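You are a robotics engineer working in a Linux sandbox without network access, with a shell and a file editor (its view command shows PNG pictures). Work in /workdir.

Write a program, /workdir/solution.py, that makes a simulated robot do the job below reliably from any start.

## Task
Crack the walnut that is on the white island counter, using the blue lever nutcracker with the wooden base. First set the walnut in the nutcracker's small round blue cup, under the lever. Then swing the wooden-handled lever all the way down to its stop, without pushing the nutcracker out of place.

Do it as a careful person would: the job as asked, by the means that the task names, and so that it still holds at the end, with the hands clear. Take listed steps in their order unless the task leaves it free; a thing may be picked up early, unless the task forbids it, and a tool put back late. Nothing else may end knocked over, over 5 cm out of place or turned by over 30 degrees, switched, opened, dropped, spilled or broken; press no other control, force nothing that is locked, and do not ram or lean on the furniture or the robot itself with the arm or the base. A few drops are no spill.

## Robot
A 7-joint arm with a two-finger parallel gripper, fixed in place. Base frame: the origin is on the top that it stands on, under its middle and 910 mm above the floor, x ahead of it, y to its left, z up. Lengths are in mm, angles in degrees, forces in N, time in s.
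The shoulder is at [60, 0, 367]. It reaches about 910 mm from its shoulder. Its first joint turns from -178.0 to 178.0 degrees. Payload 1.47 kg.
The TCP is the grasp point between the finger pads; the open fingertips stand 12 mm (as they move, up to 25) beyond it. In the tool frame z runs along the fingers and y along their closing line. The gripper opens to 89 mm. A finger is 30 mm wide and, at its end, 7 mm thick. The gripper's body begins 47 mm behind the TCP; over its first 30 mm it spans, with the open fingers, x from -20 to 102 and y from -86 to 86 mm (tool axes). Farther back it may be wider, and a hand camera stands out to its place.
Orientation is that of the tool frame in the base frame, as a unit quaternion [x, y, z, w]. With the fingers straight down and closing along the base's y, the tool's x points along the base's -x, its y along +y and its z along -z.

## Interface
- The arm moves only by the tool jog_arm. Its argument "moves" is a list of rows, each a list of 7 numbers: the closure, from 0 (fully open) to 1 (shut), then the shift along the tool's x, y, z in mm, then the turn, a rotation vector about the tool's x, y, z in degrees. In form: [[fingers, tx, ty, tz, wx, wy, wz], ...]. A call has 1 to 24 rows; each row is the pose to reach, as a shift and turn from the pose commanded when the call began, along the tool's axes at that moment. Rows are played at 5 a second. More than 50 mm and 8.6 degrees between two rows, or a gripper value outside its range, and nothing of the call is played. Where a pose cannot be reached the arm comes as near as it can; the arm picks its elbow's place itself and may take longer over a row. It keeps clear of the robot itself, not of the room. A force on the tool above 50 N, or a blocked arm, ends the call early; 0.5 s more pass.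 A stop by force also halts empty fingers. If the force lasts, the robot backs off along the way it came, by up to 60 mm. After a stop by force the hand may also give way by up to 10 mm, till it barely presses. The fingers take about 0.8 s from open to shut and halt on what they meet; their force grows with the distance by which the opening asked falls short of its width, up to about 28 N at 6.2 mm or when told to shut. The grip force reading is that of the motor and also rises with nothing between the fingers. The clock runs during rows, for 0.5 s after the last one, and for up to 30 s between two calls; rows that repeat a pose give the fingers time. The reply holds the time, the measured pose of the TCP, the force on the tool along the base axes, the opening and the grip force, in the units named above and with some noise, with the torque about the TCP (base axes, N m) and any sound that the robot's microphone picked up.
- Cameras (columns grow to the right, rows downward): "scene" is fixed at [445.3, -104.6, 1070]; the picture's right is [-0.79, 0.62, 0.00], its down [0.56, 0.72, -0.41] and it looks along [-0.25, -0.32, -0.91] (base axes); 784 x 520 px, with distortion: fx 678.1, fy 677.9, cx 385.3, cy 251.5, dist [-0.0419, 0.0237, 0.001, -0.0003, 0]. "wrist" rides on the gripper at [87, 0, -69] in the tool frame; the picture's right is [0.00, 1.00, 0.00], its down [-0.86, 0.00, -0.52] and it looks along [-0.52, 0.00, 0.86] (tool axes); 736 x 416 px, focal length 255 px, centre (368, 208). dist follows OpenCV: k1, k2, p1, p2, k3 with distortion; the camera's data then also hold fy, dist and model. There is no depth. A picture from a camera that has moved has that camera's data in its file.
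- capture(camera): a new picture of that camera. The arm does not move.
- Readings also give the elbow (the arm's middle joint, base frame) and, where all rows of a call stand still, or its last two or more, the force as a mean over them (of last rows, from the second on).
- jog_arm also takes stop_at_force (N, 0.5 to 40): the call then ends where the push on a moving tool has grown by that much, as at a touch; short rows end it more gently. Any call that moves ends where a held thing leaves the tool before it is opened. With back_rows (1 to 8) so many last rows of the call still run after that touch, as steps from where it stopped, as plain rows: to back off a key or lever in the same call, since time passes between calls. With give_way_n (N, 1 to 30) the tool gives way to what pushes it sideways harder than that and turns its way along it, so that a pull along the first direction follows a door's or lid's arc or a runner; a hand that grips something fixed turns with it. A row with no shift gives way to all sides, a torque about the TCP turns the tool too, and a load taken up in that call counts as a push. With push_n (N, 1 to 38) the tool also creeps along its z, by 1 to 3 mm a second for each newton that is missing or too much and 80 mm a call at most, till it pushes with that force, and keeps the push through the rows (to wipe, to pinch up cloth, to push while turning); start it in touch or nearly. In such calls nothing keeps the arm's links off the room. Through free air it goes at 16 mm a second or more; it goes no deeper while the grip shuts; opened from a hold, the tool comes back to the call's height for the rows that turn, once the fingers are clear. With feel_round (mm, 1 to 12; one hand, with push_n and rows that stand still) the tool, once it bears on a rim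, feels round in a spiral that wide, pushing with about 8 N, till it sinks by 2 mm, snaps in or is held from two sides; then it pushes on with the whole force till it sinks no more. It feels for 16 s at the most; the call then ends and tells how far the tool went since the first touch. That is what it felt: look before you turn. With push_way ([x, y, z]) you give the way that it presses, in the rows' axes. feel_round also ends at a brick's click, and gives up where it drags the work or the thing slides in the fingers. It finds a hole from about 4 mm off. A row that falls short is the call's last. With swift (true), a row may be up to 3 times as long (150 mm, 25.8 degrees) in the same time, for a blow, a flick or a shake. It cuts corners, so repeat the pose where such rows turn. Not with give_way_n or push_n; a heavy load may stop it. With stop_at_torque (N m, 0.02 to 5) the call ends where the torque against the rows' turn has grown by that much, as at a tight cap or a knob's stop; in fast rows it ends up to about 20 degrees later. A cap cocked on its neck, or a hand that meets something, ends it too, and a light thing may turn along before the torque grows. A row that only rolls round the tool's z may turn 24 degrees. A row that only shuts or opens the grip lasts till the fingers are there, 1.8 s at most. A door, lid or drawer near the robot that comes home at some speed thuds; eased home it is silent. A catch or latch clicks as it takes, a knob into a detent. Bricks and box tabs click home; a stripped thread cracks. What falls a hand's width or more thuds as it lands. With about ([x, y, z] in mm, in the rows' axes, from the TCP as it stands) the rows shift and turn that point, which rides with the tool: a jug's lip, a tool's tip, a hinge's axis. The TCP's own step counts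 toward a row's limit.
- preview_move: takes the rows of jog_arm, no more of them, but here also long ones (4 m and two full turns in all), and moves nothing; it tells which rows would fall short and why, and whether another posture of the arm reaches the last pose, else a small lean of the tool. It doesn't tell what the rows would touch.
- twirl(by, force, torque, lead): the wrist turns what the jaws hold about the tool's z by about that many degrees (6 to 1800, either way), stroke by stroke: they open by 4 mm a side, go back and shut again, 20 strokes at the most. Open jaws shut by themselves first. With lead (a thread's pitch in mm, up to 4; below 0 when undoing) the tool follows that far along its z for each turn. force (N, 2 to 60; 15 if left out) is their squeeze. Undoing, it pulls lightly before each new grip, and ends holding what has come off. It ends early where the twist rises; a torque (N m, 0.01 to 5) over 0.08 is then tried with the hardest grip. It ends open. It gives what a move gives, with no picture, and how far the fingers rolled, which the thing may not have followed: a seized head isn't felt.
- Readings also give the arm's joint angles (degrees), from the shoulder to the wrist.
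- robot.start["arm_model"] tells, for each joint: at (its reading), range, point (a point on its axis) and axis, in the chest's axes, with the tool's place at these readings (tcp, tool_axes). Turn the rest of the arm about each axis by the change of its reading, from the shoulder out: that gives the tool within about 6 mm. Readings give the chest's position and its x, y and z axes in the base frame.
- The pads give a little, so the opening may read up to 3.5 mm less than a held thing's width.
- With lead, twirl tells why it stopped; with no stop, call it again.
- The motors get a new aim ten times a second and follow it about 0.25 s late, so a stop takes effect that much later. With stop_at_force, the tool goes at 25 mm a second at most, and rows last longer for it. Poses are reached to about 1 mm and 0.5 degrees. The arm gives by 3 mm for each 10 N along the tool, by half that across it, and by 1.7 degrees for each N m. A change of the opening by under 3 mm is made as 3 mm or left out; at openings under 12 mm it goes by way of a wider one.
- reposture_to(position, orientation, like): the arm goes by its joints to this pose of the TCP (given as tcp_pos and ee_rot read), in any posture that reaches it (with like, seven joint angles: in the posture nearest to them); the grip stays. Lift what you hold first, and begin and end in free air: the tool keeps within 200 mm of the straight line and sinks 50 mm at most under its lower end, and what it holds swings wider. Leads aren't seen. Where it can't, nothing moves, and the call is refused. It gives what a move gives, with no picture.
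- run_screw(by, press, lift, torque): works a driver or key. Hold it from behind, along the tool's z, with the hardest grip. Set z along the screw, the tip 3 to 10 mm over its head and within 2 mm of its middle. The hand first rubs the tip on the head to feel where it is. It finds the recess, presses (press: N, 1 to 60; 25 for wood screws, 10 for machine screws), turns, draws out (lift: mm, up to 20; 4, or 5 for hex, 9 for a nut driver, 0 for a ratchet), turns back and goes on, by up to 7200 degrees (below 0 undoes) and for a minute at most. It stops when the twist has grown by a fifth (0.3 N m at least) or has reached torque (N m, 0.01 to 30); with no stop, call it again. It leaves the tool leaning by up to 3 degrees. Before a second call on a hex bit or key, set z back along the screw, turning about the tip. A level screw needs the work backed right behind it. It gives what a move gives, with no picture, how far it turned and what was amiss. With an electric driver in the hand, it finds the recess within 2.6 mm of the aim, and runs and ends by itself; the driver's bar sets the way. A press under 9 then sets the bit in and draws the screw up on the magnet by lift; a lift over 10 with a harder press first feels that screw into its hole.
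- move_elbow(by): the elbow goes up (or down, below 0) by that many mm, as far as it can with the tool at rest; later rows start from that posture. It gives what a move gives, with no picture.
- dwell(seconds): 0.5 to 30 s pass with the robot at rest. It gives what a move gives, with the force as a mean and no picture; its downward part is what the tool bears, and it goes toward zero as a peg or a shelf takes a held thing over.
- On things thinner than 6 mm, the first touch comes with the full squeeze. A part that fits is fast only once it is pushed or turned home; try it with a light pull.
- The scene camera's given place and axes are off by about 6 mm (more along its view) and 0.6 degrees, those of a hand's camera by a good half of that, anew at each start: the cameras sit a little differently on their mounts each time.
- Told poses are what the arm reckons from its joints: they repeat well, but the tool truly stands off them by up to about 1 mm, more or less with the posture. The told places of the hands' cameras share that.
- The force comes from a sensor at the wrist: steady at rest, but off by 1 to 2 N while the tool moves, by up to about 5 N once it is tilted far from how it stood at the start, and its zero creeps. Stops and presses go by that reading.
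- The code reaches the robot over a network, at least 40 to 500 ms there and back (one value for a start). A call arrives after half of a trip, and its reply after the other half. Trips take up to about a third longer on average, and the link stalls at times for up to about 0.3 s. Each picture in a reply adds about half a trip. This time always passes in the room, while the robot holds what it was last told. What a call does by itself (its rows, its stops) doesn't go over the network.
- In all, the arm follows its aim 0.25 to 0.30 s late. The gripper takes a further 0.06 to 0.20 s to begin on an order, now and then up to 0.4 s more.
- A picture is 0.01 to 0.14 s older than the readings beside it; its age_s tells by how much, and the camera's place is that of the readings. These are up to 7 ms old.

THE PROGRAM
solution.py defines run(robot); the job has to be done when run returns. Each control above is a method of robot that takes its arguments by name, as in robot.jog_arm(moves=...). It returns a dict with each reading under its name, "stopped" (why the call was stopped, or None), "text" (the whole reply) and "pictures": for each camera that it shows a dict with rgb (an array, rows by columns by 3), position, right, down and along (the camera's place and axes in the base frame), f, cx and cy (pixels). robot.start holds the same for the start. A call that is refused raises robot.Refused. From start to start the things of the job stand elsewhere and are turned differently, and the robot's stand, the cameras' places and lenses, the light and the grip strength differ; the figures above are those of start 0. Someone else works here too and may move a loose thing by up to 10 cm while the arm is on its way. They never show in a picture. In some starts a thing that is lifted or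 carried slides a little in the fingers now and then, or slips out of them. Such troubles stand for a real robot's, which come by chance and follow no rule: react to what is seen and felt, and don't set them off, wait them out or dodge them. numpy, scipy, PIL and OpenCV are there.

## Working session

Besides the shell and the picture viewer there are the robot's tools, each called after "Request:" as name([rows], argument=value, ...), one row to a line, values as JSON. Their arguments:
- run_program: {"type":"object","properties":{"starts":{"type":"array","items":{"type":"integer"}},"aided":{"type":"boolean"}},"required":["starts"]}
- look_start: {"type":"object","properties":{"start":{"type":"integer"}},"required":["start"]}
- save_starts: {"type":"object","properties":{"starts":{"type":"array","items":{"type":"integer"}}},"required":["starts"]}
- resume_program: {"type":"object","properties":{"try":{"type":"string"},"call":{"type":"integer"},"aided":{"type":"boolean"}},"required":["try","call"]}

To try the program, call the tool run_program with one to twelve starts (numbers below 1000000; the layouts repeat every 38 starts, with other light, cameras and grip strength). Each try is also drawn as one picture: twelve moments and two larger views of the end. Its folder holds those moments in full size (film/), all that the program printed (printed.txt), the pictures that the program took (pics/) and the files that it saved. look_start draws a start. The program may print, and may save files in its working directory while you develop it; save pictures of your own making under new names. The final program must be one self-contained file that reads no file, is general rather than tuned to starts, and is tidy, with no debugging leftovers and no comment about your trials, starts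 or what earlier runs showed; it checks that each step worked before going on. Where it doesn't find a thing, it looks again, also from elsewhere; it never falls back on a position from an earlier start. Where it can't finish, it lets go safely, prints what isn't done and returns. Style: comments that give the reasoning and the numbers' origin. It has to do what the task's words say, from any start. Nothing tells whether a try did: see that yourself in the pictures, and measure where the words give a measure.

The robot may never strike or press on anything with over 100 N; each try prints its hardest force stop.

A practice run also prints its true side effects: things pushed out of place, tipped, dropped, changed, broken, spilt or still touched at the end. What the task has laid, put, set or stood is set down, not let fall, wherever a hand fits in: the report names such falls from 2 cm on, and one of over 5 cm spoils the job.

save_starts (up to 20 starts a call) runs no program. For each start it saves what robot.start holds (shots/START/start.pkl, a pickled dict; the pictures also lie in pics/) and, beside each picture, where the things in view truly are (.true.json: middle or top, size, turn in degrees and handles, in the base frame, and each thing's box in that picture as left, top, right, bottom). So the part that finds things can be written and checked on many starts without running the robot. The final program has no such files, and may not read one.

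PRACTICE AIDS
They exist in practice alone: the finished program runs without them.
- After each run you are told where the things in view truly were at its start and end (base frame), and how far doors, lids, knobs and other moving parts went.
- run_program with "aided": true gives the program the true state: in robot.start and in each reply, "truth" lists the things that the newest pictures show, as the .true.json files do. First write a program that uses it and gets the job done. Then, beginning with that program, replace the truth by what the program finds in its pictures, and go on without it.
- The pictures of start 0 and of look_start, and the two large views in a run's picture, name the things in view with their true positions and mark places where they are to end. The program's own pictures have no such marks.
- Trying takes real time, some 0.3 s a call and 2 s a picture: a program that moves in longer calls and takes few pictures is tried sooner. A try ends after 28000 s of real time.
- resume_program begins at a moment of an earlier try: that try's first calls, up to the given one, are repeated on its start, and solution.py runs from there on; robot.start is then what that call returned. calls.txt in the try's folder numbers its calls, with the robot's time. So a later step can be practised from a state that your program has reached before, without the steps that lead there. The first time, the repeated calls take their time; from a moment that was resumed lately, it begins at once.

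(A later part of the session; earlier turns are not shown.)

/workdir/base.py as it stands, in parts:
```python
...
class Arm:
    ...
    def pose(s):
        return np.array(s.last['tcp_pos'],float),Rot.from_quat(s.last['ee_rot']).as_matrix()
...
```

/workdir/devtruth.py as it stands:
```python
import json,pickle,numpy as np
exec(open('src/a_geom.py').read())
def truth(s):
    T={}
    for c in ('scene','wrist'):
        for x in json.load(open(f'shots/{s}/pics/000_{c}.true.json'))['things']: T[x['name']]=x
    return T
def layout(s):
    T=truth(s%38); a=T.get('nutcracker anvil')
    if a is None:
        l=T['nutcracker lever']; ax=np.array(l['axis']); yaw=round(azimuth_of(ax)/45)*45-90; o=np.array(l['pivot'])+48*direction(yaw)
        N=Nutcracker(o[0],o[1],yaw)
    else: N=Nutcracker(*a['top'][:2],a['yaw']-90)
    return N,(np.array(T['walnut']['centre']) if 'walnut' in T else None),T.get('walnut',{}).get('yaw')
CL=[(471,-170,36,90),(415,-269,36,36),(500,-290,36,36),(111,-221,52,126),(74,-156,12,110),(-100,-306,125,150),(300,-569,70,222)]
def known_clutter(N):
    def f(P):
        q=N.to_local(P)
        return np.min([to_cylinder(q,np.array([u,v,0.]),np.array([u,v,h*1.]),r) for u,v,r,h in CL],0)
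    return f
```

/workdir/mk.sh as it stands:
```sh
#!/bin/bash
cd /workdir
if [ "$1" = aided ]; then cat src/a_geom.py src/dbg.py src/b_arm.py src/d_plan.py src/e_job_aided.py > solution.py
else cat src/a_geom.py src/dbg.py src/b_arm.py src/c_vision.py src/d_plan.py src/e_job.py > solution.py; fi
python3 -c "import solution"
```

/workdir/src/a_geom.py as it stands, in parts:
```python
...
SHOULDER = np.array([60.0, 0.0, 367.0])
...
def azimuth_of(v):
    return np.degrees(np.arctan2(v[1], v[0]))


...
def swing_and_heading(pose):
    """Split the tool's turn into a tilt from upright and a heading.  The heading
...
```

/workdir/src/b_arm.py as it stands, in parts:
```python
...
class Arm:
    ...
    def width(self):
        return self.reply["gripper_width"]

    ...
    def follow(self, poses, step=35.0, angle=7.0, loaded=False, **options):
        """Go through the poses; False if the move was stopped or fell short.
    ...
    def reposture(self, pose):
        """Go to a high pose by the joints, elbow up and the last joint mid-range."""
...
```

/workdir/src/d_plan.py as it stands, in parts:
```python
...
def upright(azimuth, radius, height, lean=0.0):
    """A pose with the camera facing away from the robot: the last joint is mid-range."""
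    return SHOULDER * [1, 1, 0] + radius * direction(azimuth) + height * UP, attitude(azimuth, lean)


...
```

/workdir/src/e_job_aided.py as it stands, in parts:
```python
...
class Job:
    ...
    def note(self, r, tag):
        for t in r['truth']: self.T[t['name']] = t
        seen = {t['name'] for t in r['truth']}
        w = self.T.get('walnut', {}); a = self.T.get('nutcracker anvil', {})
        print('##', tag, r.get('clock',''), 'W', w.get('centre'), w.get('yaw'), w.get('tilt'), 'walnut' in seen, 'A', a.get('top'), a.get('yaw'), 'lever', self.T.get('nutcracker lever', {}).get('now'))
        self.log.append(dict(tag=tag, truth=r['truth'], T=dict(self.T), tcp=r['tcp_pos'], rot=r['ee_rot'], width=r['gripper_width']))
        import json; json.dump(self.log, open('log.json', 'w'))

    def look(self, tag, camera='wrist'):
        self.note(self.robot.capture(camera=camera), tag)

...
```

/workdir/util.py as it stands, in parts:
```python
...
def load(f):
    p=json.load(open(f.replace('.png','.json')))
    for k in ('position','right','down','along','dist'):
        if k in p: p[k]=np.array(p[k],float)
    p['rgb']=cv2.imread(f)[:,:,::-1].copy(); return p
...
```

Request:
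run_program(starts=[0,4], aided=true)

```text
start 0: the program crashed; ended at 3 s after 2 calls; force stops 0; side effects: nutcracker lever was not taken as far as it goes; picture: runs/011_start0/film.png
truly, at the start (base frame, mm): walnut middle [141.0, -199.0, 15.0], turned -3.0 degrees; nutcracker anvil top [446.0, -403.0, 32.0], turned -135.0 degrees; nutcracker lever middle [406.0, -364.0, 204.0], turned to -0.0 degrees (shut 0.0, open 55.0)
truly, at the end (base frame, mm): walnut middle [141.0, -199.0, 15.0], turned -3.0 degrees; nutcracker anvil top [446.0, -403.0, 32.0], turned -135.0 degrees; nutcracker lever middle [406.0, -364.0, 204.0], turned to -0.0 degrees (shut 0.0, open 55.0)
truly, parts that move: nutcracker lever turns from 0 (shut) to 55 (open) degrees: -0 at the start, -0 to -0 on the way, -0 at the end
## start 0.0 W [141.0, -199.0, 15.0] -3.0 0 True A [446.0, -403.0, 32.0] -135.0 lever -0.0
   repost [ 116.9 -365.6  370.2] [-56.9, -34.9, -20.7, 143.4, -15.9, 55.8, 12.9]
## survey0  W [141.0, -199.0, 15.0] -3.0 0 True A [446.0, -403.0, 32.0] -135.0 lever -0.0
Traceback (most recent call last):
  File "solution.py", line 497, in run
    job.survey()
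    ~~~~~~~~~~^^
  File "solution.py", line 426, in survey
    arm.reposture(upright(al - 35, 370, 370, 15)); self.look('survey0'); self.look('scene', 'scene')
                                                   ~~~~~~~~~^^^^^^^^^^^
  File "solution.py", line 405, in look
    self.note(self.robot.capture(camera=camera), tag)
    ~~~~~~~~~^^^^^^^^^^^^^^^^^^^^^^^^^^^^^^^^^^^^^^^^
  File "solution.py", line 401, in note
    self.log.append(dict(tag=tag, truth=r['truth'], T=dict(self.T), tcp=r['tcp_pos'], rot=r['ee_rot'], width=r['gripper_width']))
                                                                        ~^^^^^^^^^^^
KeyError: 'tcp_pos'

start 4: the program crashed; ended at 1 s after 2 calls; force stops 0; side effects: nutcracker lever was not taken as far as it goes; picture: runs/011_start4/film.png
truly, at the start (base frame, mm): walnut middle [77.0, -159.0, 15.0], turned -134.0 degrees; nutcracker anvil top [30.0, -600.0, 32.0], turned 180.0 degrees; nutcracker lever middle [30.0, -544.0, 204.0], turned to -0.0 degrees (shut 0.0, open 55.0); batter jug middle [233.0, -500.0, 63.0], turned -150.0 degrees; nutcracker middle [30.0, -533.0, 51.0], turned 180.0 degrees
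truly, at the end (base frame, mm): walnut middle [77.0, -159.0, 15.0], turned -134.0 degrees; nutcracker anvil top [30.0, -600.0, 32.0], turned 180.0 degrees; nutcracker lever middle [30.0, -544.0, 204.0], turned to -0.0 degrees (shut 0.0, open 55.0); batter jug middle [233.0, -500.0, 63.0], turned -150.0 degrees; nutcracker middle [30.0, -533.0, 51.0], turned 180.0 degrees
truly, parts that move: nutcracker lever turns from 0 (shut) to 55 (open) degrees: -0 at the start, -0 to -0 on the way, -0 at the end
## start 0.0 W [77.0, -159.0, 15.0] -134.0 0 True A [30.0, -600.0, 32.0] 180.0 lever -0.0
   refused it found no way there; nothing moved
## survey0  W [77.0, -159.0, 15.0] -134.0 0 True A [30.0, -600.0, 32.0] 180.0 lever -0.0
Traceback (most recent call last):
  File "solution.py", line 497, in run
    job.survey()
    ~~~~~~~~~~^^
  File "solution.py", line 426, in survey
    arm.reposture(upright(al - 35, 370, 370, 15)); self.look('survey0'); self.look('scene', 'scene')
                                                   ~~~~~~~~~^^^^^^^^^^^
  File "solution.py", line 405, in look
    self.note(self.robot.capture(camera=camera), tag)
    ~~~~~~~~~^^^^^^^^^^^^^^^^^^^^^^^^^^^^^^^^^^^^^^^^
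  File "solution.py", line 401, in note
    self.log.append(dict(tag=tag, truth=r['truth'], T=dict(self.T), tcp=r['tcp_pos'], rot=r['ee_rot'], width=r['gripper_width']))
                                                                        ~^^^^^^^^^^^
KeyError: 'tcp_pos'
```

```bash
cd /workdir; cat > t4.py <<'E'
exec(open('devtruth.py').read())
for s in range(38):
    d=pickle.load(open(f'shots/{s}/start.pkl','rb')); N,w,_=layout(s)
    p=np.array(d['tcp_pos']); R=Rotation.from_quat(d['ee_rot']).as_matrix(); sw,h=swing_and_heading((p,R))
    print(s,'az %.0f r %.0f z %.0f'%(azimuth_of(p-SHOULDER),np.hypot(*(p-SHOULDER)[:2]),p[2]),'alpha %.0f'%azimuth_of(N.origin-SHOULDER),'swing %.0f head %.0f'%(np.linalg.norm(sw),h),d['joint angles'])
E
python3 t4.py
```

```text
0 az -84 r 394 z 476 alpha -46 swing 0 head -180 [-90.0, -15.8, 5.1, 108.8, 1.4, 86.9, 94.7]
1 az -67 r 350 z 458 alpha -46 swing 0 head -180 [-70.3, -24.5, 2.6, 119.1, 1.0, 85.5, 111.9]
2 az -5 r 327 z 420 alpha -46 swing 0 head -180 [70.7, -55.1, -46.5, 126.0, -36.8, 97.0, -145.5]
3 az -69 r 375 z 504 alpha -46 swing 0 head -180 [-75.0, -18.1, 4.6, 106.1, 1.5, 91.9, 109.4]
4 az -84 r 403 z 423 alpha -93 swing 0 head -180 [-89.2, -14.8, 4.9, 116.5, 1.3, 78.3, 95.4]
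5 az -89 r 488 z 424 alpha -46 swing 0 head -180 [-88.2, 1.9, -0.6, 98.7, 0.0, 79.6, 91.2]
6 az -78 r 418 z 445 alpha -46 swing 0 head -180 [-82.6, -11.8, 4.4, 110.0, 1.0, 81.8, 101.7]
7 az -38 r 393 z 495 alpha -46 swing 0 head -180 [-43.1, -15.2, 4.4, 105.0, 1.1, 90.1, 141.2]
8 az -72 r 335 z 456 alpha -46 swing 0 head -180 [-78.4, -27.6, 4.9, 121.7, 2.3, 85.8, 105.7]
9 az -31 r 409 z 512 alpha -46 swing 0 head -180 [-48.5, -11.7, 14.8, 98.5, 3.0, 92.8, 146.2]
10 az -35 r 459 z 432 alpha -46 swing 0 head -180 [-38.0, -4.0, 2.5, 104.1, 0.2, 79.9, 144.3]
11 az -40 r 415 z 446 alpha -46 swing 0 head -180 [-46.5, -12.3, 5.9, 110.4, 1.3, 81.9, 139.0]
12 az -5 r 343 z 486 alpha -46 swing 0 head -180 [72.7, -47.4, -45.4, 112.2, -32.5, 102.8, -149.8]
13 az -38 r 390 z 474 alpha -46 swing 0 head -180 [-42.8, -16.5, 4.3, 109.7, 1.1, 86.8, 141.3]
14 az -65 r 395 z 412 alpha -93 swing 0 head -180 [-71.4, -16.3, 5.7, 119.7, 1.7, 76.6, 113.6]
15 az -61 r 488 z 447 alpha -46 swing 0 head -180 [-62.0, 2.0, 0.8, 94.8, 0.0, 83.2, 118.8]
16 az -54 r 333 z 442 alpha -46 swing 0 head -180 [-58.1, -28.2, 2.9, 124.6, 1.4, 83.6, 124.3]
17 az -82 r 348 z 433 alpha -46 swing 0 head -180 [-85.1, -25.4, 2.6, 123.9, 1.1, 81.5, 97.1]
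18 az -32 r 433 z 506 alpha -46 swing 0 head -180 [-39.8, -6.8, 7.0, 94.8, 0.8, 92.0, 147.1]
19 az -45 r 474 z 490 alpha -46 swing 0 head -180 [-45.4, 0.6, 0.7, 89.4, 0.0, 90.0, 135.3]
20 az -23 r 400 z 478 alpha -46 swing 0 head -180 [-47.6, -15.6, 20.4, 107.2, 5.4, 87.4, 151.8]
21 az -134 r 503 z 434 alpha -93 swing 0 head -180 [-133.2, 4.8, -1.1, 93.6, 0.1, 81.6, 45.6]
22 az -95 r 416 z 410 alpha -93 swing 0 head -180 [-99.1, -12.2, 4.1, 116.2, 0.9, 76.1, 84.6]
23 az -75 r 479 z 498 alpha -46 swing 0 head -180 [-74.5, 2.0, -0.1, 86.5, 0.0, 91.5, 105.5]
24 az -47 r 420 z 423 alpha -46 swing 0 head -180 [-50.1, -11.5, 2.4, 113.4, 0.5, 78.1, 132.1]
25 az -70 r 392 z 490 alpha -46 swing 0 head -180 [-75.6, -15.6, 4.3, 106.3, 1.1, 89.2, 108.4]
26 az -40 r 452 z 464 alpha -46 swing 0 head -180 [-44.9, -4.7, 4.6, 99.6, 0.4, 85.1, 139.6]
27 az -68 r 349 z 452 alpha -46 swing 0 head -180 [-72.0, -24.8, 2.8, 120.4, 1.1, 84.5, 110.4]
28 az -64 r 439 z 431 alpha -46 swing 0 head -180 [-66.4, -7.8, 2.1, 108.4, 0.4, 79.5, 115.7]
29 az -21 r 352 z 497 alpha -46 swing 0 head -180 [-36.3, -23.3, 11.6, 111.1, 4.6, 91.8, 154.5]
30 az -26 r 429 z 470 alpha -46 swing 0 head -180 [-59.7, -10.5, 29.8, 103.1, 5.1, 86.0, 149.4]
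31 az -50 r 359 z 472 alpha -46 swing 0 head -180 [-37.6, -22.7, -9.3, 115.0, -3.6, 87.4, 133.9]
32 az -52 r 402 z 483 alpha -46 swing 0 head -180 [-54.7, -13.9, 2.4, 105.8, 0.6, 88.0, 127.6]
33 az -29 r 395 z 436 alpha -46 swing 0 head -180 [-44.6, -16.9, 13.4, 115.8, 3.9, 80.7, 147.7]
34 az -64 r 385 z 519 alpha -46 swing 0 head -180 [-68.7, -15.3, 3.7, 101.0, 1.0, 94.3, 115.0]
35 az -27 r 478 z 484 alpha -46 swing 0 head -180 [-20.2, 1.2, -6.7, 89.6, 0.1, 89.1, 153.0]
36 az -41 r 397 z 440 alpha -46 swing 0 head -180 [-43.6, -15.7, 2.5, 114.6, 0.7, 81.2, 138.6]
37 az -38 r 325 z 478 alpha -46 swing 0 head -180 [-39.5, -28.7, 1.0, 119.1, 0.5, 89.6, 141.4]
```

```bash
cd /workdir; python3 - <<'E'
s=open('src/e_job_aided.py').read()
s=s.replace("tcp=r['tcp_pos'], rot=r['ee_rot'], width=r['gripper_width']","tcp=self.arm.reply['tcp_pos'], rot=self.arm.reply['ee_rot'], width=self.arm.width()")
s=s.replace("r.get('clock','')","self.arm.reply['clock']")
s=s.replace("""        arm.reposture(upright(al - 35, 370, 370, 15)); self.look('survey0')""","""        arm.reposture(upright(azimuth_of(arm.pose[0] - SHOULDER), 400, 420))
        arm.follow([upright(al - 35, 370, 370, 15)]); self.look('survey0')""")
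open('src/e_job_aided.py','w').write(s)
E
./mk.sh aided
```

```text
(no output)
```

Request:
run_program(starts=[0,4], aided=true)

```text
start 0: the program ran to its end; ended at 108 s after 59 calls; force stops 1, the hardest at 50 N; side effects: none; picture: runs/012_start0/film.png
truly, at the start (base frame, mm): walnut middle [141.0, -199.0, 15.0], turned -3.0 degrees; nutcracker anvil top [446.0, -403.0, 32.0], turned -135.0 degrees; nutcracker lever middle [406.0, -364.0, 204.0], turned to -0.0 degrees (shut 0.0, open 55.0)
truly, at the end (base frame, mm): nutcracker anvil top [446.0, -403.0, 32.0], turned -135.0 degrees; nutcracker lever middle [406.0, -364.0, 204.0], turned to -0.0 degrees (shut 0.0, open 55.0); nutcracker middle [398.0, -355.0, 51.0], turned -135.0 degrees; batter jug middle [518.0, -188.0, 63.0], turned -105.0 degrees; waffle iron switch middle [661.0, -371.0, 27.0], turned to -0.0 degrees (shut 0.0, open 44.0); waffle iron lid middle [733.0, -257.0, 92.0], turned to -0.0 degrees (shut 0.0, open 102.0)
truly, parts that move: nutcracker lever turns from 0 (shut) to 55 (open) degrees: -0 at the start, -0 to 54.9 on the way, -0 at the end; citrus press lever turns from 0 (shut) to 55 (open) degrees: -0 at the start, -0 to -0 on the way, -0 at the end; napkin drawer slides from 0 (shut) to 316 (open) mm: 0 at the start, 0 to 0 on the way, 0 at the end; waffle iron switch turns from 0 (shut) to 44 (open) degrees: -0 at the start, -0 to -0 on the way, -0 at the end; waffle iron lid turns from 0 (shut) to 102 (open) degrees: -0 at the start, -0 to -0 on the way, -0 at the end
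271.2  119.2] [-1.7 -0.4  0.2] [-65.8, 7.6, 17.7, 149.9, -4.8, 22.7, 91.0] [0.0, 0.0, 1.9] 0.0 None 
   at [ 312.2 -271.4  112.9] [-1.4 -0.8  6.2] [-69.1, 9.1, 20.5, 149.7, -7.4, 21.8, 92.9] [-4.6, 5.5, 18.6] 0.0 None 
   at [ 312.  -271.2  111. ] [-1.6 -0.6 11.9] [-68.9, 9.6, 20.2, 149.6, -8.0, 21.5, 93.3] [-8.7, 10.0, 33.7] 0.0 None 
   at [ 312.3 -271.3  110.1] [-1.4 -0.6 13. ] [-68.8, 9.8, 20.1, 149.6, -8.1, 21.4, 93.4] [-9.7, 11.0, 37.0] 0.0 None 
stroke 0 -5.336363636363636 -2.17044432751825 [-9.7, 11.0, 37.0]
## pressed 80.7 W [450.0, -406.0, 46.0] -65.0 2 True A [446.0, -403.0, 32.0] -135.0 lever 52.2
   at [ 408.3 -367.   316.9] [-1.8  0.1 -0.2] [-59.7, 36.6, 20.9, 68.8, -9.9, 106.4, 95.4] [0.7, -0.2, -0.6] 0.0 None 
## up 85.1 W [450.0, -406.0, 47.0] -65.0 0 True A [446.0, -403.0, 32.0] -135.0 lever -0.0
   at [ 319.3 -278.9  168.8] [-2.1 -0.5  1.4] [-67.0, 4.1, 20.0, 140.4, -2.4, 42.7, 89.9] [-0.2, -1.1, 0.9] 0.0 None 
   at [ 317.2 -276.2  155.9] [-1.6 -0.4  0.4] [-66.9, 4.6, 19.7, 143.0, -2.5, 38.0, 89.7] [0.5, 0.0, 1.6] 0.0 None 
   at [ 315.  -273.7  144.1] [-1.7 -0.   0.7] [-66.9, 5.1, 19.4, 145.6, -2.6, 33.1, 89.6] [0.4, 0.1, 1.4] 0.0 None 
   at [ 313.7 -273.1  131.6] [-1.3 -1.1  0.3] [-66.6, 6.3, 18.9, 147.6, -4.3, 28.3, 90.9] [0.6, -1.0, 1.8] 0.0 None 
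   at [ 312.7 -270.8  119.5] [-1.1 -0.   0.5] [-66.3, 7.7, 18.3, 149.6, -5.4, 23.2, 91.6] [-0.3, -0.1, 1.7] 0.0 None 
   at [ 312.5 -270.9  107.2] [-1.1 -0.3  0.5] [-69.6, 10.4, 20.7, 149.5, -9.5, 21.0, 94.6] [0.4, 0.2, 2.1] 0.0 None thud
   at [ 312.1 -271.1   99.6] [-1.7 -0.3  5.2] [-68.9, 12.0, 19.7, 149.4, -11.1, 19.7, 95.7] [0.1, 0.7, 1.8] 0.0 stopped in row 2: the force on the tool passed its limit at 50 N (the readings are from after the stop); the commanded pose is now the measured one 
stroke 1 -6 -4.735338458334048 [0.1, 0.7, 1.8]
## pressed 96.6 W [66625.0, -38016.0, -100895.0] -65.0 0 True A [446.0, -403.0, 32.0] -135.0 lever 54.9
   at [ 410.4 -366.3  315.8] [ 0.3  0.8 -1.3] [-59.4, 37.2, 21.1, 67.9, -10.1, 107.0, 95.6] [0.6, -0.4, -0.7] 0.0 None 
## up 101.1 W [66625.0, -38016.0, -100895.0] -65.0 0 True A [446.0, -403.0, 32.0] -135.0 lever -0.0
  route [[410.0, -367.0, 317.0], [276.0, -263.0, 370.0], [319.0, -375.0, 190.0]]
   preview every row is in reach
   at [ 318.5 -374.6  189.2] [-0.2  0.1 -0.8] [-53.0, 3.9, -6.2, 143.5, 76.9, 24.4, -114.0] [-1.1, 0.0, 0.2] 0.0 None 
## after 107.5 W [66625.0, -38016.0, -100895.0] -65.0 0 True A [446.0, -403.0, 32.0] -135.0 lever -0.0

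start 4: the program ran to its end; ended at 130 s after 83 calls; force stops 0; side effects: none; picture: runs/012_start4/film.png
truly, at the start (base frame, mm): walnut middle [77.0, -159.0, 15.0], turned -134.0 degrees; nutcracker anvil top [30.0, -600.0, 32.0], turned 180.0 degrees; nutcracker lever middle [30.0, -544.0, 204.0], turned to -0.0 degrees (shut 0.0, open 55.0); batter jug middle [233.0, -500.0, 63.0], turned -150.0 degrees; nutcracker middle [30.0, -533.0, 51.0], turned 180.0 degrees
truly, at the end (base frame, mm): nutcracker anvil top [30.0, -600.0, 32.0], turned 180.0 degrees; nutcracker lever middle [30.0, -544.0, 204.0], turned to -0.0 degrees (shut 0.0, open 55.0); nutcracker middle [30.0, -533.0, 51.0], turned 180.0 degrees; batter jug middle [233.0, -500.0, 63.0], turned -150.0 degrees; waffle iron switch middle [205.0, -730.0, 27.0], turned to -0.0 degrees (shut 0.0, open 44.0); waffle iron lid middle [337.0, -700.0, 92.0], turned to -0.0 degrees (shut 0.0, open 102.0)
truly, parts that move: nutcracker lever turns from 0 (shut) to 55 (open) degrees: -0 at the start, -0 to 55 on the way, -0 at the end; citrus press lever turns from 0 (shut) to 55 (open) degrees: -0 at the start, -0 to -0 on the way, -0 at the end; waffle iron switch turns from 0 (shut) to 44 (open) degrees: -0 at the start, -0 to -0 on the way, -0 at the end; waffle iron lid turns from 0 (shut) to 102 (open) degrees: -0 at the start, -0 to -0 on the way, -0 at the end
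0.5  1.3] [-136.6, 16.2, 40.9, 138.2, -20.1, 32.9, 100.4] [-1.4, 0.0, 4.2] 0.0 None 
   at [  29.5 -413.8  127. ] [-0.5 -0.8  8. ] [-136.0, 16.3, 39.8, 139.7, -21.7, 29.6, 101.4] [-0.4, 6.8, 22.0] 0.0 None 
   at [  29.8 -413.7  125.1] [-0.2 -0.9 12.4] [-135.5, 16.6, 39.2, 139.6, -22.2, 29.5, 101.8] [-0.4, 11.9, 32.8] 0.0 None 
   at [  29.9 -413.8  123.7] [-0.1 -1.1 13.4] [-135.2, 16.9, 38.9, 139.5, -22.5, 29.4, 102.1] [-0.3, 13.7, 37.3] 0.0 None 
stroke 0 -2.1090909090909093 1.1459919983885931 [-0.3, 13.7, 37.3]
## pressed 103.2 W [35.0, -606.0, 47.0] 106.0 42 True A [30.0, -600.0, 32.0] 180.0 lever 48.8
   at [  29.4 -549.2  317.2] [-0.6  0.1  0.1] [-104.8, 55.0, 33.2, 39.9, -23.3, 120.0, 96.5] [0.0, 1.3, 0.0] 0.0 None 
## up 107.2 W [35.0, -606.0, 48.0] 106.0 45 True A [30.0, -600.0, 32.0] 180.0 lever -0.0
   at [  29.5 -423.5  168.3] [-0.5  0.3  0.9] [-137.0, 15.4, 43.6, 130.4, -15.5, 46.8, 97.6] [0.0, 0.2, 1.6] 0.0 None 
   at [  29.7 -420.1  156.7] [-0.3  0.   1.2] [-137.0, 15.3, 42.9, 133.1, -16.1, 42.4, 97.8] [-0.1, -0.3, 1.5] 0.0 None 
   at [  29.8 -416.5  144.1] [-0.2  0.6  0.7] [-138.8, 16.2, 44.0, 135.7, -18.9, 37.9, 99.7] [-1.0, 0.8, 1.8] 0.0 None 
   at [  29.4 -414.2  131.9] [-0.6  0.5  0.6] [-138.0, 16.7, 42.2, 138.1, -21.2, 33.0, 101.2] [-0.3, -0.1, 1.8] 0.0 None 
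   at [  30.  -412.4  119.9] [-0.   0.6  0.9] [-136.6, 17.8, 39.9, 139.8, -24.1, 28.7, 103.2] [-0.7, -0.4, 2.0] 0.0 None 
   at [  30.1 -412.1  107.8] [0.1 0.6 1.1] [-134.6, 19.8, 37.4, 139.6, -26.9, 27.2, 105.2] [-0.5, 0.7, 1.8] 0.0 None thud
   at [  29.9 -412.3   98.7] [-0.1  0.7  4.3] [-132.8, 21.4, 35.3, 139.2, -28.9, 26.2, 106.7] [-0.1, 5.0, 12.7] 0.0 None 
   at [  29.9 -412.4   98.6] [-0.1  0.8  6.3] [-132.7, 21.4, 35.2, 139.2, -28.9, 26.2, 106.7] [0.2, 7.3, 18.3] 0.0 None 
stroke 1 -6.5 -4.980029374297235 [0.2, 7.3, 18.3]
## pressed 119.2 W [20195.0, -74002.0, -100899.0] 106.0 45 True A [30.0, -600.0, 32.0] 180.0 lever 55.0
   at [  29.9 -549.3  317.6] [-0.1 -0.   0.5] [-105.0, 54.8, 33.5, 40.2, -23.2, 119.8, 96.8] [-0.3, 1.2, 0.4] 0.0 None 
## up 123.5 W [20195.0, -74002.0, -100899.0] 106.0 45 True A [30.0, -600.0, 32.0] 180.0 lever -0.0
  route [[30.0, -549.0, 317.0], [-95.0, -303.0, 370.0], [-40.0, -490.0, 190.0]]
   preview every row is in reach
   at [ -40.2 -490.1  190.2] [-0.2 -0.1  0.2] [-131.8, 11.7, 26.8, 135.4, 65.5, 21.5, -106.2] [-0.1, 0.2, 0.8] 0.0 None 
## after 129.1 W [20195.0, -74002.0, -100899.0] 106.0 45 True A [30.0, -600.0, 32.0] 180.0 lever -0.0
```

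```bash
cd /workdir; cut -c1-210 runs/012_start0/printed.txt | sed 's/np.float64//g' | head -60; echo; cut -c1-210 runs/012_start4/printed.txt | sed 's/np.float64//g' | head -90
```

```text
## start 0.0 W [141.0, -199.0, 15.0] -3.0 0 True A [446.0, -403.0, 32.0] -135.0 lever -0.0
   repost [ 102.6 -397.7  420. ] [-79.4, -15.3, -4.0, 117.5, -0.9, 77.9, 1.0]
   at [ 116.1 -365.4  370.4] [-0.3  0.3  0.4] [-80.0, -33.0, -1.2, 144.3, -0.8, 53.5, 0.7] [0.3, -0.5, -0.2] 88.8 None 
## survey0 4.3 W [141.0, -199.0, 15.0] -3.0 0 True A [446.0, -403.0, 32.0] -135.0 lever -0.0
## scene 4.3 W [141.0, -199.0, 15.0] -3.0 0 True A [446.0, -403.0, 32.0] -135.0 lever -0.0
   at [422.2 -71.1 369.4] [-0.7  1.  -0.6] [-24.3, -33.7, 11.5, 144.4, 8.6, 53.9, -6.9] [-0.3, 0.1, 0.1] 88.8 None 
## survey1 9.4 W [141.0, -199.0, 15.0] -3.0 0 True A [446.0, -403.0, 32.0] -135.0 lever -0.0
   at [ 266.7 -216.4  369.4] [-0.8  0.3 -0.6] [-42.8, -35.4, -2.7, 141.3, -1.8, 74.2, 1.7] [0.2, -0.1, 0.1] 88.8 None 
## survey2 12.7 W [141.0, -199.0, 15.0] -3.0 0 True A [446.0, -403.0, 32.0] -135.0 lever -0.0
   grip 52.0 52.0 [0.1, -0.3, 0.0]
grasps [((18.8), (21.7), 25, 55), ((18.8), (23.0), 30, 55), ((18.7), (23.0), 35, 55), ((18.6), (23.0), 40, 55), ((18.5),
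   preview every row is in reach
  route [[268.0, -217.0, 370.0], [59.0, -237.0, 87.0]]
   preview every row is in reach
   at [  58.6 -237.9   86.4] [-0.3 -0.6 -0.6] [-3.5, -52.0, -123.7, 141.9, -15.4, 58.2, -130.6] [-2.0, 0.2, -0.5] 52.0 None 
## look100 21.8 W [141.0, -199.0, 15.0] -3.0 0 True A [446.0, -403.0, 32.0] -135.0 lever -0.0
   at [ 101.8 -217.7   52.6] [-1.6 -1.2  0. ] [1.6, -55.9, -129.8, 147.0, -19.9, 47.5, -127.9] [-1.5, 0.0, -0.5] 52.0 None 
## look40 24.6 W [141.0, -199.0, 15.0] -3.0 0 True A [446.0, -403.0, 32.0] -135.0 lever -0.0
   at [ 131.8 -204.2   29.3] [-1.3 -1.5 -0.3] [6.6, -59.4, -134.9, 149.2, -23.3, 39.9, -125.9] [-1.5, -0.3, -0.4] 52.0 None 
   grip 15 34.5 [-1.5, -0.3, -0.3]
## grip 30.0 W [141.0, -199.0, 15.0] -3.0 1 True A [446.0, -403.0, 32.0] -135.0 lever -0.0
   at [  98.6 -219.4   60.6] [-1.1 -1.2  0.2] [-0.1, -55.3, -128.0, 147.1, -19.6, 49.2, -127.5] [-1.7, -0.3, -0.4] 34.5 None 
## lifted 32.4 W [108.0, -215.0, 46.0] -3.0 1 True A [446.0, -403.0, 32.0] -135.0 lever -0.0
  route [[100.0, -218.0, 60.0], [323.0, -332.0, 74.0]]
   preview every row is in reach
   at [ 322.6 -332.4   73. ] [-0.9 -0.9 -1.1] [23.8, -105.9, -132.0, 156.4, -11.0, -42.7, -100.9] [-1.1, -0.9, -1.1] 34.5 None 
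## gate130 37.8 W [335.0, -338.0, 62.0] -67.0 18 True A [446.0, -403.0, 32.0] -135.0 lever -0.0
   at [ 382.6 -367.9   74. ] [-0.9 -0.3 -0.1] [45.3, -102.7, -125.7, 145.3, -14.5, -48.7, -84.0] [-1.6, -1.0, -0.8] 34.5 None 
## gate60 41.0 W [395.0, -374.0, 63.0] -67.0 18 True A [446.0, -403.0, 32.0] -135.0 lever -0.0
   at [ 434.9 -397.9   73.2] [-0.   0.6 -0.9] [58.0, -102.1, -120.7, 135.0, -11.6, -49.3, -78.6] [-1.8, -0.7, -1.0] 34.5 None 
   at [ 434.8 -398.4   62.1] [-0.1  0.1  6. ] [59.2, -101.5, -123.0, 133.4, -15.1, -49.1, -74.9] [-0.7, -1.0, -0.3] 34.5 stopped in row 8: the force on the tool changed by as much as was asked; the commanded po
## down 47.6 W [447.0, -404.0, 51.0] -67.0 18 True A [446.0, -403.0, 32.0] -135.0 lever -0.0
touch 49.98121704004188
   at [ 434.4 -398.5   63.7] [-0.4 -0.1  0.1] [59.2, -101.3, -122.9, 133.6, -14.8, -49.2, -74.9] [-1.9, -0.8, -0.6] 34.5 None 
   grip 43.5 43.2 [1.1, -0.1, 0.7]
## open 51.5 W [449.0, -406.0, 47.0] -65.0 0 True A [446.0, -403.0, 32.0] -135.0 lever -0.0
   at [ 434.  -398.7   71. ] [-0.8 -0.3 -0.6] [59.0, -100.1, -122.3, 134.5, -13.9, -49.1, -74.6] [-1.4, -0.6, -0.4] 43.6 None 
   at [ 373.7 -361.5   76.3] [-1.2  0.9  0.2] [47.0, -97.1, -129.2, 146.7, -20.3, -49.6, -74.9] [-1.5, -0.9, -0.6] 43.6 None 
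## placed 55.4 W [449.0, -406.0, 47.0] -65.0 0 True A [446.0, -403.0, 32.0] -135.0 lever -0.0
   at [ 322.3 -331.    76.3] [-1.2  0.5  0.2] [29.9, -99.2, -134.7, 156.0, -21.2, -44.3, -86.4] [-1.7, -0.5, -0.6] 43.6 None 
   grip 0 0.0 [-1.5, -0.7, -0.6]
  route [[323.0, -332.0, 76.0], [284.0, -255.0, 370.0], [410.0, -367.0, 317.0]]
   preview every row is in reach
   at [ 408.2 -367.3  317.2] [-1.9 -0.2  0.1] [-59.2, 36.9, 20.3, 68.1, -9.7, 107.0, 95.0] [0.8, -0.3, -0.7] 0.0 None 
## over 67.5 W [449.0, -406.0, 47.0] -65.0 0 True A [446.0, -403.0, 32.0] -135.0 lever -0.0
   at [ 319.2 -278.1  167.7] [-2.2  0.3  0.3] [-66.4, 4.3, 19.3, 140.3, -2.2, 42.7, 89.5] [0.2, -0.9, 1.4] 0.0 None 
   at [ 317.3 -276.2  155.4] [-1.5 -0.4 -0.1] [-66.3, 4.8, 19.0, 142.8, -2.2, 38.2, 89.4] [0.3, -0.6, 1.3] 0.0 None 
   at [ 315.  -274.1  143.8] [-1.7 -0.4  0.4] [-66.2, 5.2, 18.7, 145.5, -2.7, 33.2, 89.7] [0.8, 0.2, 1.1] 0.0 None 
   at [ 313.6 -272.8  131.6] [-1.4 -0.8  0.3] [-66.0, 6.3, 18.3, 147.6, -3.9, 28.4, 90.6] [0.3, -0.8, 1.4] 0.0 None 
   at [ 312.1 -271.2  119.2] [-1.7 -0.4  0.2] [-65.8, 7.6, 17.7, 149.9, -4.8, 22.7, 91.0] [0.0, 0.0, 1.9] 0.0 None 
   at [ 312.2 -271.4  112.9] [-1.4 -0.8  6.2] [-69.1, 9.1, 20.5, 149.7, -7.4, 21.8, 92.9] [-4.6, 5.5, 18.6] 0.0 None 
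   at [ 312.  -271.2  111. ] [-1.6 -0.6 11.9] [-68.9, 9.6, 20.2, 149.6, -8.0, 21.5, 93.3] [-8.7, 10.0, 33.7] 0.0 None 
   at [ 312.3 -271.3  110.1] [-1.4 -0.6 13. ] [-68.8, 9.8, 20.1, 149.6, -8.1, 21.4, 93.4] [-9.7, 11.0, 37.0] 0.0 None 
stroke 0 -5.336363636363636 -2.17044432751825 [-9.7, 11.0, 37.0]
## pressed 80.7 W [450.0, -406.0, 46.0] -65.0 2 True A [446.0, -403.0, 32.0] -135.0 lever 52.2
   at [ 408.3 -367.   316.9] [-1.8  0.1 -0.2] [-59.7, 36.6, 20.9, 68.8, -9.9, 106.4, 95.4] [0.7, -0.2, -0.6] 0.0 None 
## up 85.1 W [450.0, -406.0, 47.0] -65.0 0 True A [446.0, -403.0, 32.0] -135.0 lever -0.0
   at [ 319.3 -278.9  168.8] [-2.1 -0.5  1.4] [-67.0, 4.1, 20.0, 140.4, -2.4, 42.7, 89.9] [-0.2, -1.1, 0.9] 0.0 None 
   at [ 317.2 -276.2  155.9] [-1.6 -0.4  0.4] [-66.9, 4.6, 19.7, 143.0, -2.5, 38.0, 89.7] [0.5, 0.0, 1.6] 0.0 None 
   at [ 315.  -273.7  144.1] [-1.7 -0.   0.7] [-66.9, 5.1, 19.4, 145.6, -2.6, 33.1, 89.6] [0.4, 0.1, 1.4] 0.0 None 

## start 0.0 W [77.0, -159.0, 15.0] -134.0 0 True A [30.0, -600.0, 32.0] 180.0 lever -0.0
   repost [ 105.3 -397.3  419.7] [-79.1, -15.4, -3.8, 117.6, -1.0, 77.8, 1.0]
   at [-167.3 -292.2  369.8] [-0.2 -0.1 -0.2] [-104.2, -35.2, -20.3, 143.9, -15.4, 55.0, 12.6] [0.0, -0.7, 0.0] 88.8 None 
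## survey0 5.4 W [77.0, -159.0, 15.0] -134.0 0 True A [30.0, -600.0, 32.0] 180.0 lever -0.0
## scene 5.4 W [77.0, -159.0, 15.0] -134.0 0 True A [30.0, -600.0, 32.0] 180.0 lever -0.0
   at [ 257.2 -312.9  369.3] [ 0.4  0.4 -0.7] [-75.4, -34.1, 15.2, 144.1, 11.5, 54.3, -9.4] [-0.1, 0.1, -0.2] 88.8 None 
## survey1 9.7 W [77.0, -159.0, 15.0] -134.0 0 True A [30.0, -600.0, 32.0] 180.0 lever -0.0
   at [  44.8 -299.9  370.5] [-0.2 -0.3  0.5] [-94.9, -35.4, 1.5, 141.3, 1.0, 74.0, -1.2] [0.2, 0.0, -0.1] 88.8 None 
## survey2 12.4 W [77.0, -159.0, 15.0] -134.0 0 True A [30.0, -600.0, 32.0] 180.0 lever -0.0
   grip 52.0 52.1 [-0.1, 0.1, 0.1]
grasps [((17.6), (23.0), 55, 55), ((17.5), (23.0), 60, 55), ((17.4), (23.0), 65, 55), ((17.3), (20.5), 70, 55), ((17.3),
   preview every row is in reach
  route [[45.0, -300.0, 370.0], [25.0, -233.0, 87.0]]
   preview every row is in reach
   at [  25.1 -234.5   86.6] [ 0.1 -1.3 -0.4] [-109.9, 31.7, -0.1, 129.2, 12.7, 73.5, -175.3] [-0.6, 2.2, 0.7] 52.1 None 
## look100 22.3 W [77.0, -159.0, 15.0] -134.0 0 True A [30.0, -600.0, 32.0] 180.0 lever -0.0
   at [  53.4 -194.5   52.7] [ 0.2 -1.5  0.1] [-111.0, 33.6, 3.1, 137.3, 14.1, 63.3, -175.4] [-0.5, 1.9, 1.0] 52.1 None 
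## look40 24.2 W [77.0, -159.0, 15.0] -134.0 0 True A [30.0, -600.0, 32.0] 180.0 lever -0.0
   at [  72.2 -167.    28.8] [ 0.2 -0.9 -0.8] [-111.9, 36.4, 5.5, 141.7, 15.0, 55.9, -175.7] [-0.6, 2.1, 0.9] 52.1 None 
   grip 15 32.7 [-0.6, 2.2, 1.4]
## grip 29.1 W [78.0, -159.0, 15.0] -134.0 1 True A [30.0, -600.0, 32.0] 180.0 lever -0.0
   at [  50.5 -197.5   60.9] [-0.4 -1.2  0.5] [-120.4, 32.9, 11.2, 137.3, 8.8, 63.8, -170.9] [-0.6, 2.4, 0.6] 32.7 None 
## lifted 31.2 W [56.0, -190.0, 46.0] -134.0 1 True A [30.0, -600.0, 32.0] 180.0 lever -0.0
  route [[51.0, -196.0, 60.0], [-6.0, -463.0, 74.0]]
   preview every row is in reach
   at [  13.9 -369.6   69.6] [13.6 63.6 -3. ] [-127.8, 20.3, 22.9, 147.4, 106.3, 21.2, -172.1] [0.0, 0.1, 0.7] 14.9 stopped in row 18: the held thing left the tool; the commanded pose is now the measured one 
## lost 36.6 W [3.0, -332.0, 16.0] 149.0 44 True A [30.0, -600.0, 32.0] 180.0 lever -0.0
   at [  13.9 -369.1   89.2] [ 0.   0.5 -0.4] [-127.9, 15.3, 23.7, 149.7, 101.3, 21.9, -165.1] [0.1, 0.2, 0.6] 14.9 None 
   grip 52.0 52.1 [0.0, 0.1, 0.3]
  route [[14.0, -370.0, 90.0], [23.0, -298.0, 370.0]]
   preview every row is in reach
   at [  21.8 -296.8  369.6] [-1.1  0.9 -0.4] [-144.0, -45.4, 34.9, 140.2, 24.2, 80.3, -25.0] [-0.4, -0.1, -0.1] 52.1 None 
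## again 43.9 W [-1.0, -329.0, 16.0] 149.0 45 True A [30.0, -600.0, 32.0] 180.0 lever -0.0
   grip 52.0 52.1 [-0.5, 0.0, -0.1]
grasps [((19.3), (22.4), -130, 55), ((19.2), (27.9), -135, 55), ((19.2), (28.0), -45, 55), ((19.2), (26.8), -140, 55), (
   preview would fall short: row 3, 4, 5, 6 (row 3: the arm would meet the robot's body; short by 13.0 mm and 3.0 degrees
   preview would fall short: row 4 (row 4: the arm would meet the robot's body; short by 47.0 mm and 11.0 degrees; anothe
   preview would fall short: row 7 (row 7: joint 1, 7 at its end (1 is at the shoulder); short by 21.0 mm and 1.0 degrees
   preview would fall short: row 3 (row 3: the arm would meet the robot's body; short by 3.0 mm and 1.0 degrees; another 
   preview every row is in reach
  route [[23.0, -298.0, 370.0], [-70.0, -271.0, 88.0]]
   preview every row is in reach
   at [ -70.2 -270.9   88.1] [ 0.2 -0.1  0.1] [-141.7, 22.9, -5.2, 148.2, 68.6, 60.0, -170.7] [0.0, 0.9, 1.0] 52.1 None 
## look100 52.8 W [-1.0, -329.0, 16.0] 149.0 45 True A [30.0, -600.0, 32.0] 180.0 lever -0.0
   at [ -32.1 -303.    53.6] [ 0.7 -0.6  0. ] [-146.2, 30.3, 8.8, 147.0, 78.3, 51.2, -175.2] [-0.5, 0.6, 1.1] 52.1 None 
## look40 54.8 W [-1.0, -329.0, 16.0] 149.0 45 True A [30.0, -600.0, 32.0] 180.0 lever -0.0
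   at [  -7.2 -323.9   30.5] [ 0.5 -0.5 -0.1] [-172.2, 44.5, 37.8, 145.6, 73.8, 29.6, -175.1] [-0.2, 0.5, 1.3] 52.1 None 
   grip 15 32.7 [-0.3, 0.4, 1.4]
## grip 59.9 W [-1.0, -329.0, 16.0] 149.0 46 True A [30.0, -600.0, 32.0] 180.0 lever -0.0
   at [ -35.8 -298.9   62. ] [0.1 0.8 0.6] [-169.6, 31.9, 29.5, 148.8, 69.2, 41.3, -170.4] [-0.2, 0.7, 0.9] 32.7 None 
## lifted 62.1 W [-29.0, -304.0, 48.0] 149.0 46 True A [30.0, -600.0, 32.0] 180.0 lever -0.0
  route [[-36.0, -300.0, 61.0], [-6.0, -463.0, 74.0]]
   preview every row is in reach
   at [  -6.7 -463.4   73.9] [-0.6 -0.6 -0.2] [-135.3, 37.3, 18.9, 143.1, 139.6, 59.5, -173.6] [-0.1, -0.1, 1.0] 32.7 None 
## gate130 66.0 W [-1.0, -474.0, 62.0] 103.0 38 True A [30.0, -600.0, 32.0] 180.0 lever -0.0
   at [  11.4 -530.9   74.3] [ 0.5 -0.2  0.2] [-124.1, 40.3, 16.9, 132.6, 146.4, 55.1, -169.8] [-0.2, -0.3, 1.1] 32.7 None 
## gate60 68.3 W [16.0, -542.0, 63.0] 103.0 38 True A [30.0, -600.0, 32.0] 180.0 lever -0.0
   at [  24.9 -588.7   74. ] [-0.5  0.3 -0.1] [-115.8, 44.0, 14.3, 121.7, 149.9, 50.1, -166.2] [0.0, -0.3, 1.2] 32.7 None 
   at [  25.3 -589.7   61. ] [-0.1 -0.7  4.9] [-115.0, 46.3, 13.5, 120.5, 150.0, 51.2, -166.7] [-0.1, -0.9, 1.9] 32.7 stopped in row 9: the force on the tool changed by as much as was asked; the commanded pose 
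## down 74.5 W [30.0, -601.0, 50.0] 103.0 38 True A [30.0, -600.0, 32.0] 180.0 lever -0.0
touch 48.95074607447735
   at [  25.5 -589.    61.9] [ 0.2  0.7 -0.6] [-115.1, 46.0, 13.5, 120.8, 150.1, 51.3, -166.7] [0.0, -0.5, 0.9] 32.7 None 
   grip 41.7 41.6 [2.6, -0.4, 2.5]
## open 78.0 W [35.0, -606.0, 48.0] 106.0 45 True A [30.0, -600.0, 32.0] 180.0 lever -0.0
   at [  24.7 -589.    70.2] [-0.6  0.7 -0.3] [-115.0, 44.6, 13.5, 121.4, 150.0, 50.7, -166.0] [0.0, -0.4, 0.9] 41.9 None 
   at [   7.9 -520.4   76.4] [-0.5  0.6  0.3] [-119.2, 38.1, 11.5, 135.0, 146.3, 58.1, -167.0] [-0.3, -0.4, 1.3] 41.9 None 
## placed 81.7 W [35.0, -606.0, 48.0] 106.0 45 True A [30.0, -600.0, 32.0] 180.0 lever -0.0
   at [  -5.4 -462.2   76.3] [0.7 0.6 0.2] [-124.0, 34.8, 9.4, 144.4, 141.3, 63.8, -168.8] [-0.1, -0.2, 1.2] 41.9 None 
   grip 0 0.0 [-0.3, -0.3, 1.2]
  route [[-6.0, -463.0, 76.0], [-86.0, -307.0, 370.0], [30.0, -549.0, 317.0]]
   preview every row is in reach
   at [  30.  -548.9  317. ] [-0.   0.4 -0.1] [-104.8, 54.3, 32.5, 41.0, -22.6, 119.3, 96.6] [-0.4, 1.7, 0.3] 0.0 None 
## over 92.2 W [35.0, -606.0, 48.0] 106.0 45 True A [30.0, -600.0, 32.0] 180.0 lever -0.0
   at [  29.4 -422.9  168.4] [-0.6  0.9  1. ] [-135.5, 14.9, 42.0, 130.5, -14.5, 46.7, 96.6] [-1.1, 0.1, 1.7] 0.0 None 
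   at [  30.  -419.3  156. ] [-0.   0.8  0.5] [-137.6, 15.4, 43.5, 133.4, -16.7, 42.1, 98.2] [0.5, 0.3, 1.6] 0.0 None 
   at [  29.1 -416.5  144. ] [-0.9  0.6  0.6] [-137.2, 15.8, 42.3, 135.7, -18.2, 37.8, 99.2] [-0.6, -0.5, 1.7] 0.0 None 
   at [  29.7 -414.2  132.6] [-0.3  0.5  1.3] [-136.6, 16.2, 40.9, 138.2, -20.1, 32.9, 100.4] [-1.4, 0.0, 4.2] 0.0 None 
   at [  29.5 -413.8  127. ] [-0.5 -0.8  8. ] [-136.0, 16.3, 39.8, 139.7, -21.7, 29.6, 101.4] [-0.4, 6.8, 22.0] 0.0 None 
   at [  29.8 -413.7  125.1] [-0.2 -0.9 12.4] [-135.5, 16.6, 39.2, 139.6, -22.2, 29.5, 101.8] [-0.4, 11.9, 32.8] 0.0 None 
   at [  29.9 -413.8  123.7] [-0.1 -1.1 13.4] [-135.2, 16.9, 38.9, 139.5, -22.5, 29.4, 102.1] [-0.3, 13.7, 37.3] 0.0 None 
stroke 0 -2.1090909090909093 1.1459919983885931 [-0.3, 13.7, 37.3]
## pressed 103.2 W [35.0, -606.0, 47.0] 106.0 42 True A [30.0, -600.0, 32.0] 180.0 lever 48.8
   at [  29.4 -549.2  317.2] [-0.6  0.1  0.1] [-104.8, 55.0, 33.2, 39.9, -23.3, 120.0, 96.5] [0.0, 1.3, 0.0] 0.0 None 
## up 107.2 W [35.0, -606.0, 48.0] 106.0 45 True A [30.0, -600.0, 32.0] 180.0 lever -0.0
   at [  29.5 -423.5  168.3] [-0.5  0.3  0.9] [-137.0, 15.4, 43.6, 130.4, -15.5, 46.8, 97.6] [0.0, 0.2, 1.6] 0.0 None 
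   at [  29.7 -420.1  156.7] [-0.3  0.   1.2] [-137.0, 15.3, 42.9, 133.1, -16.1, 42.4, 97.8] [-0.1, -0.3, 1.5] 0.0 None 
   at [  29.8 -416.5  144.1] [-0.2  0.6  0.7] [-138.8, 16.2, 44.0, 135.7, -18.9, 37.9, 99.7] [-1.0, 0.8, 1.8] 0.0 None 
   at [  29.4 -414.2  131.9] [-0.6  0.5  0.6] [-138.0, 16.7, 42.2, 138.1, -21.2, 33.0, 101.2] [-0.3, -0.1, 1.8] 0.0 None 
   at [  30.  -412.4  119.9] [-0.   0.6  0.9] [-136.6, 17.8, 39.9, 139.8, -24.1, 28.7, 103.2] [-0.7, -0.4, 2.0] 0.0 None 
   at [  30.1 -412.1  107.8] [0.1 0.6 1.1] [-134.6, 19.8, 37.4, 139.6, -26.9, 27.2, 105.2] [-0.5, 0.7, 1.8] 0.0 None thud
```

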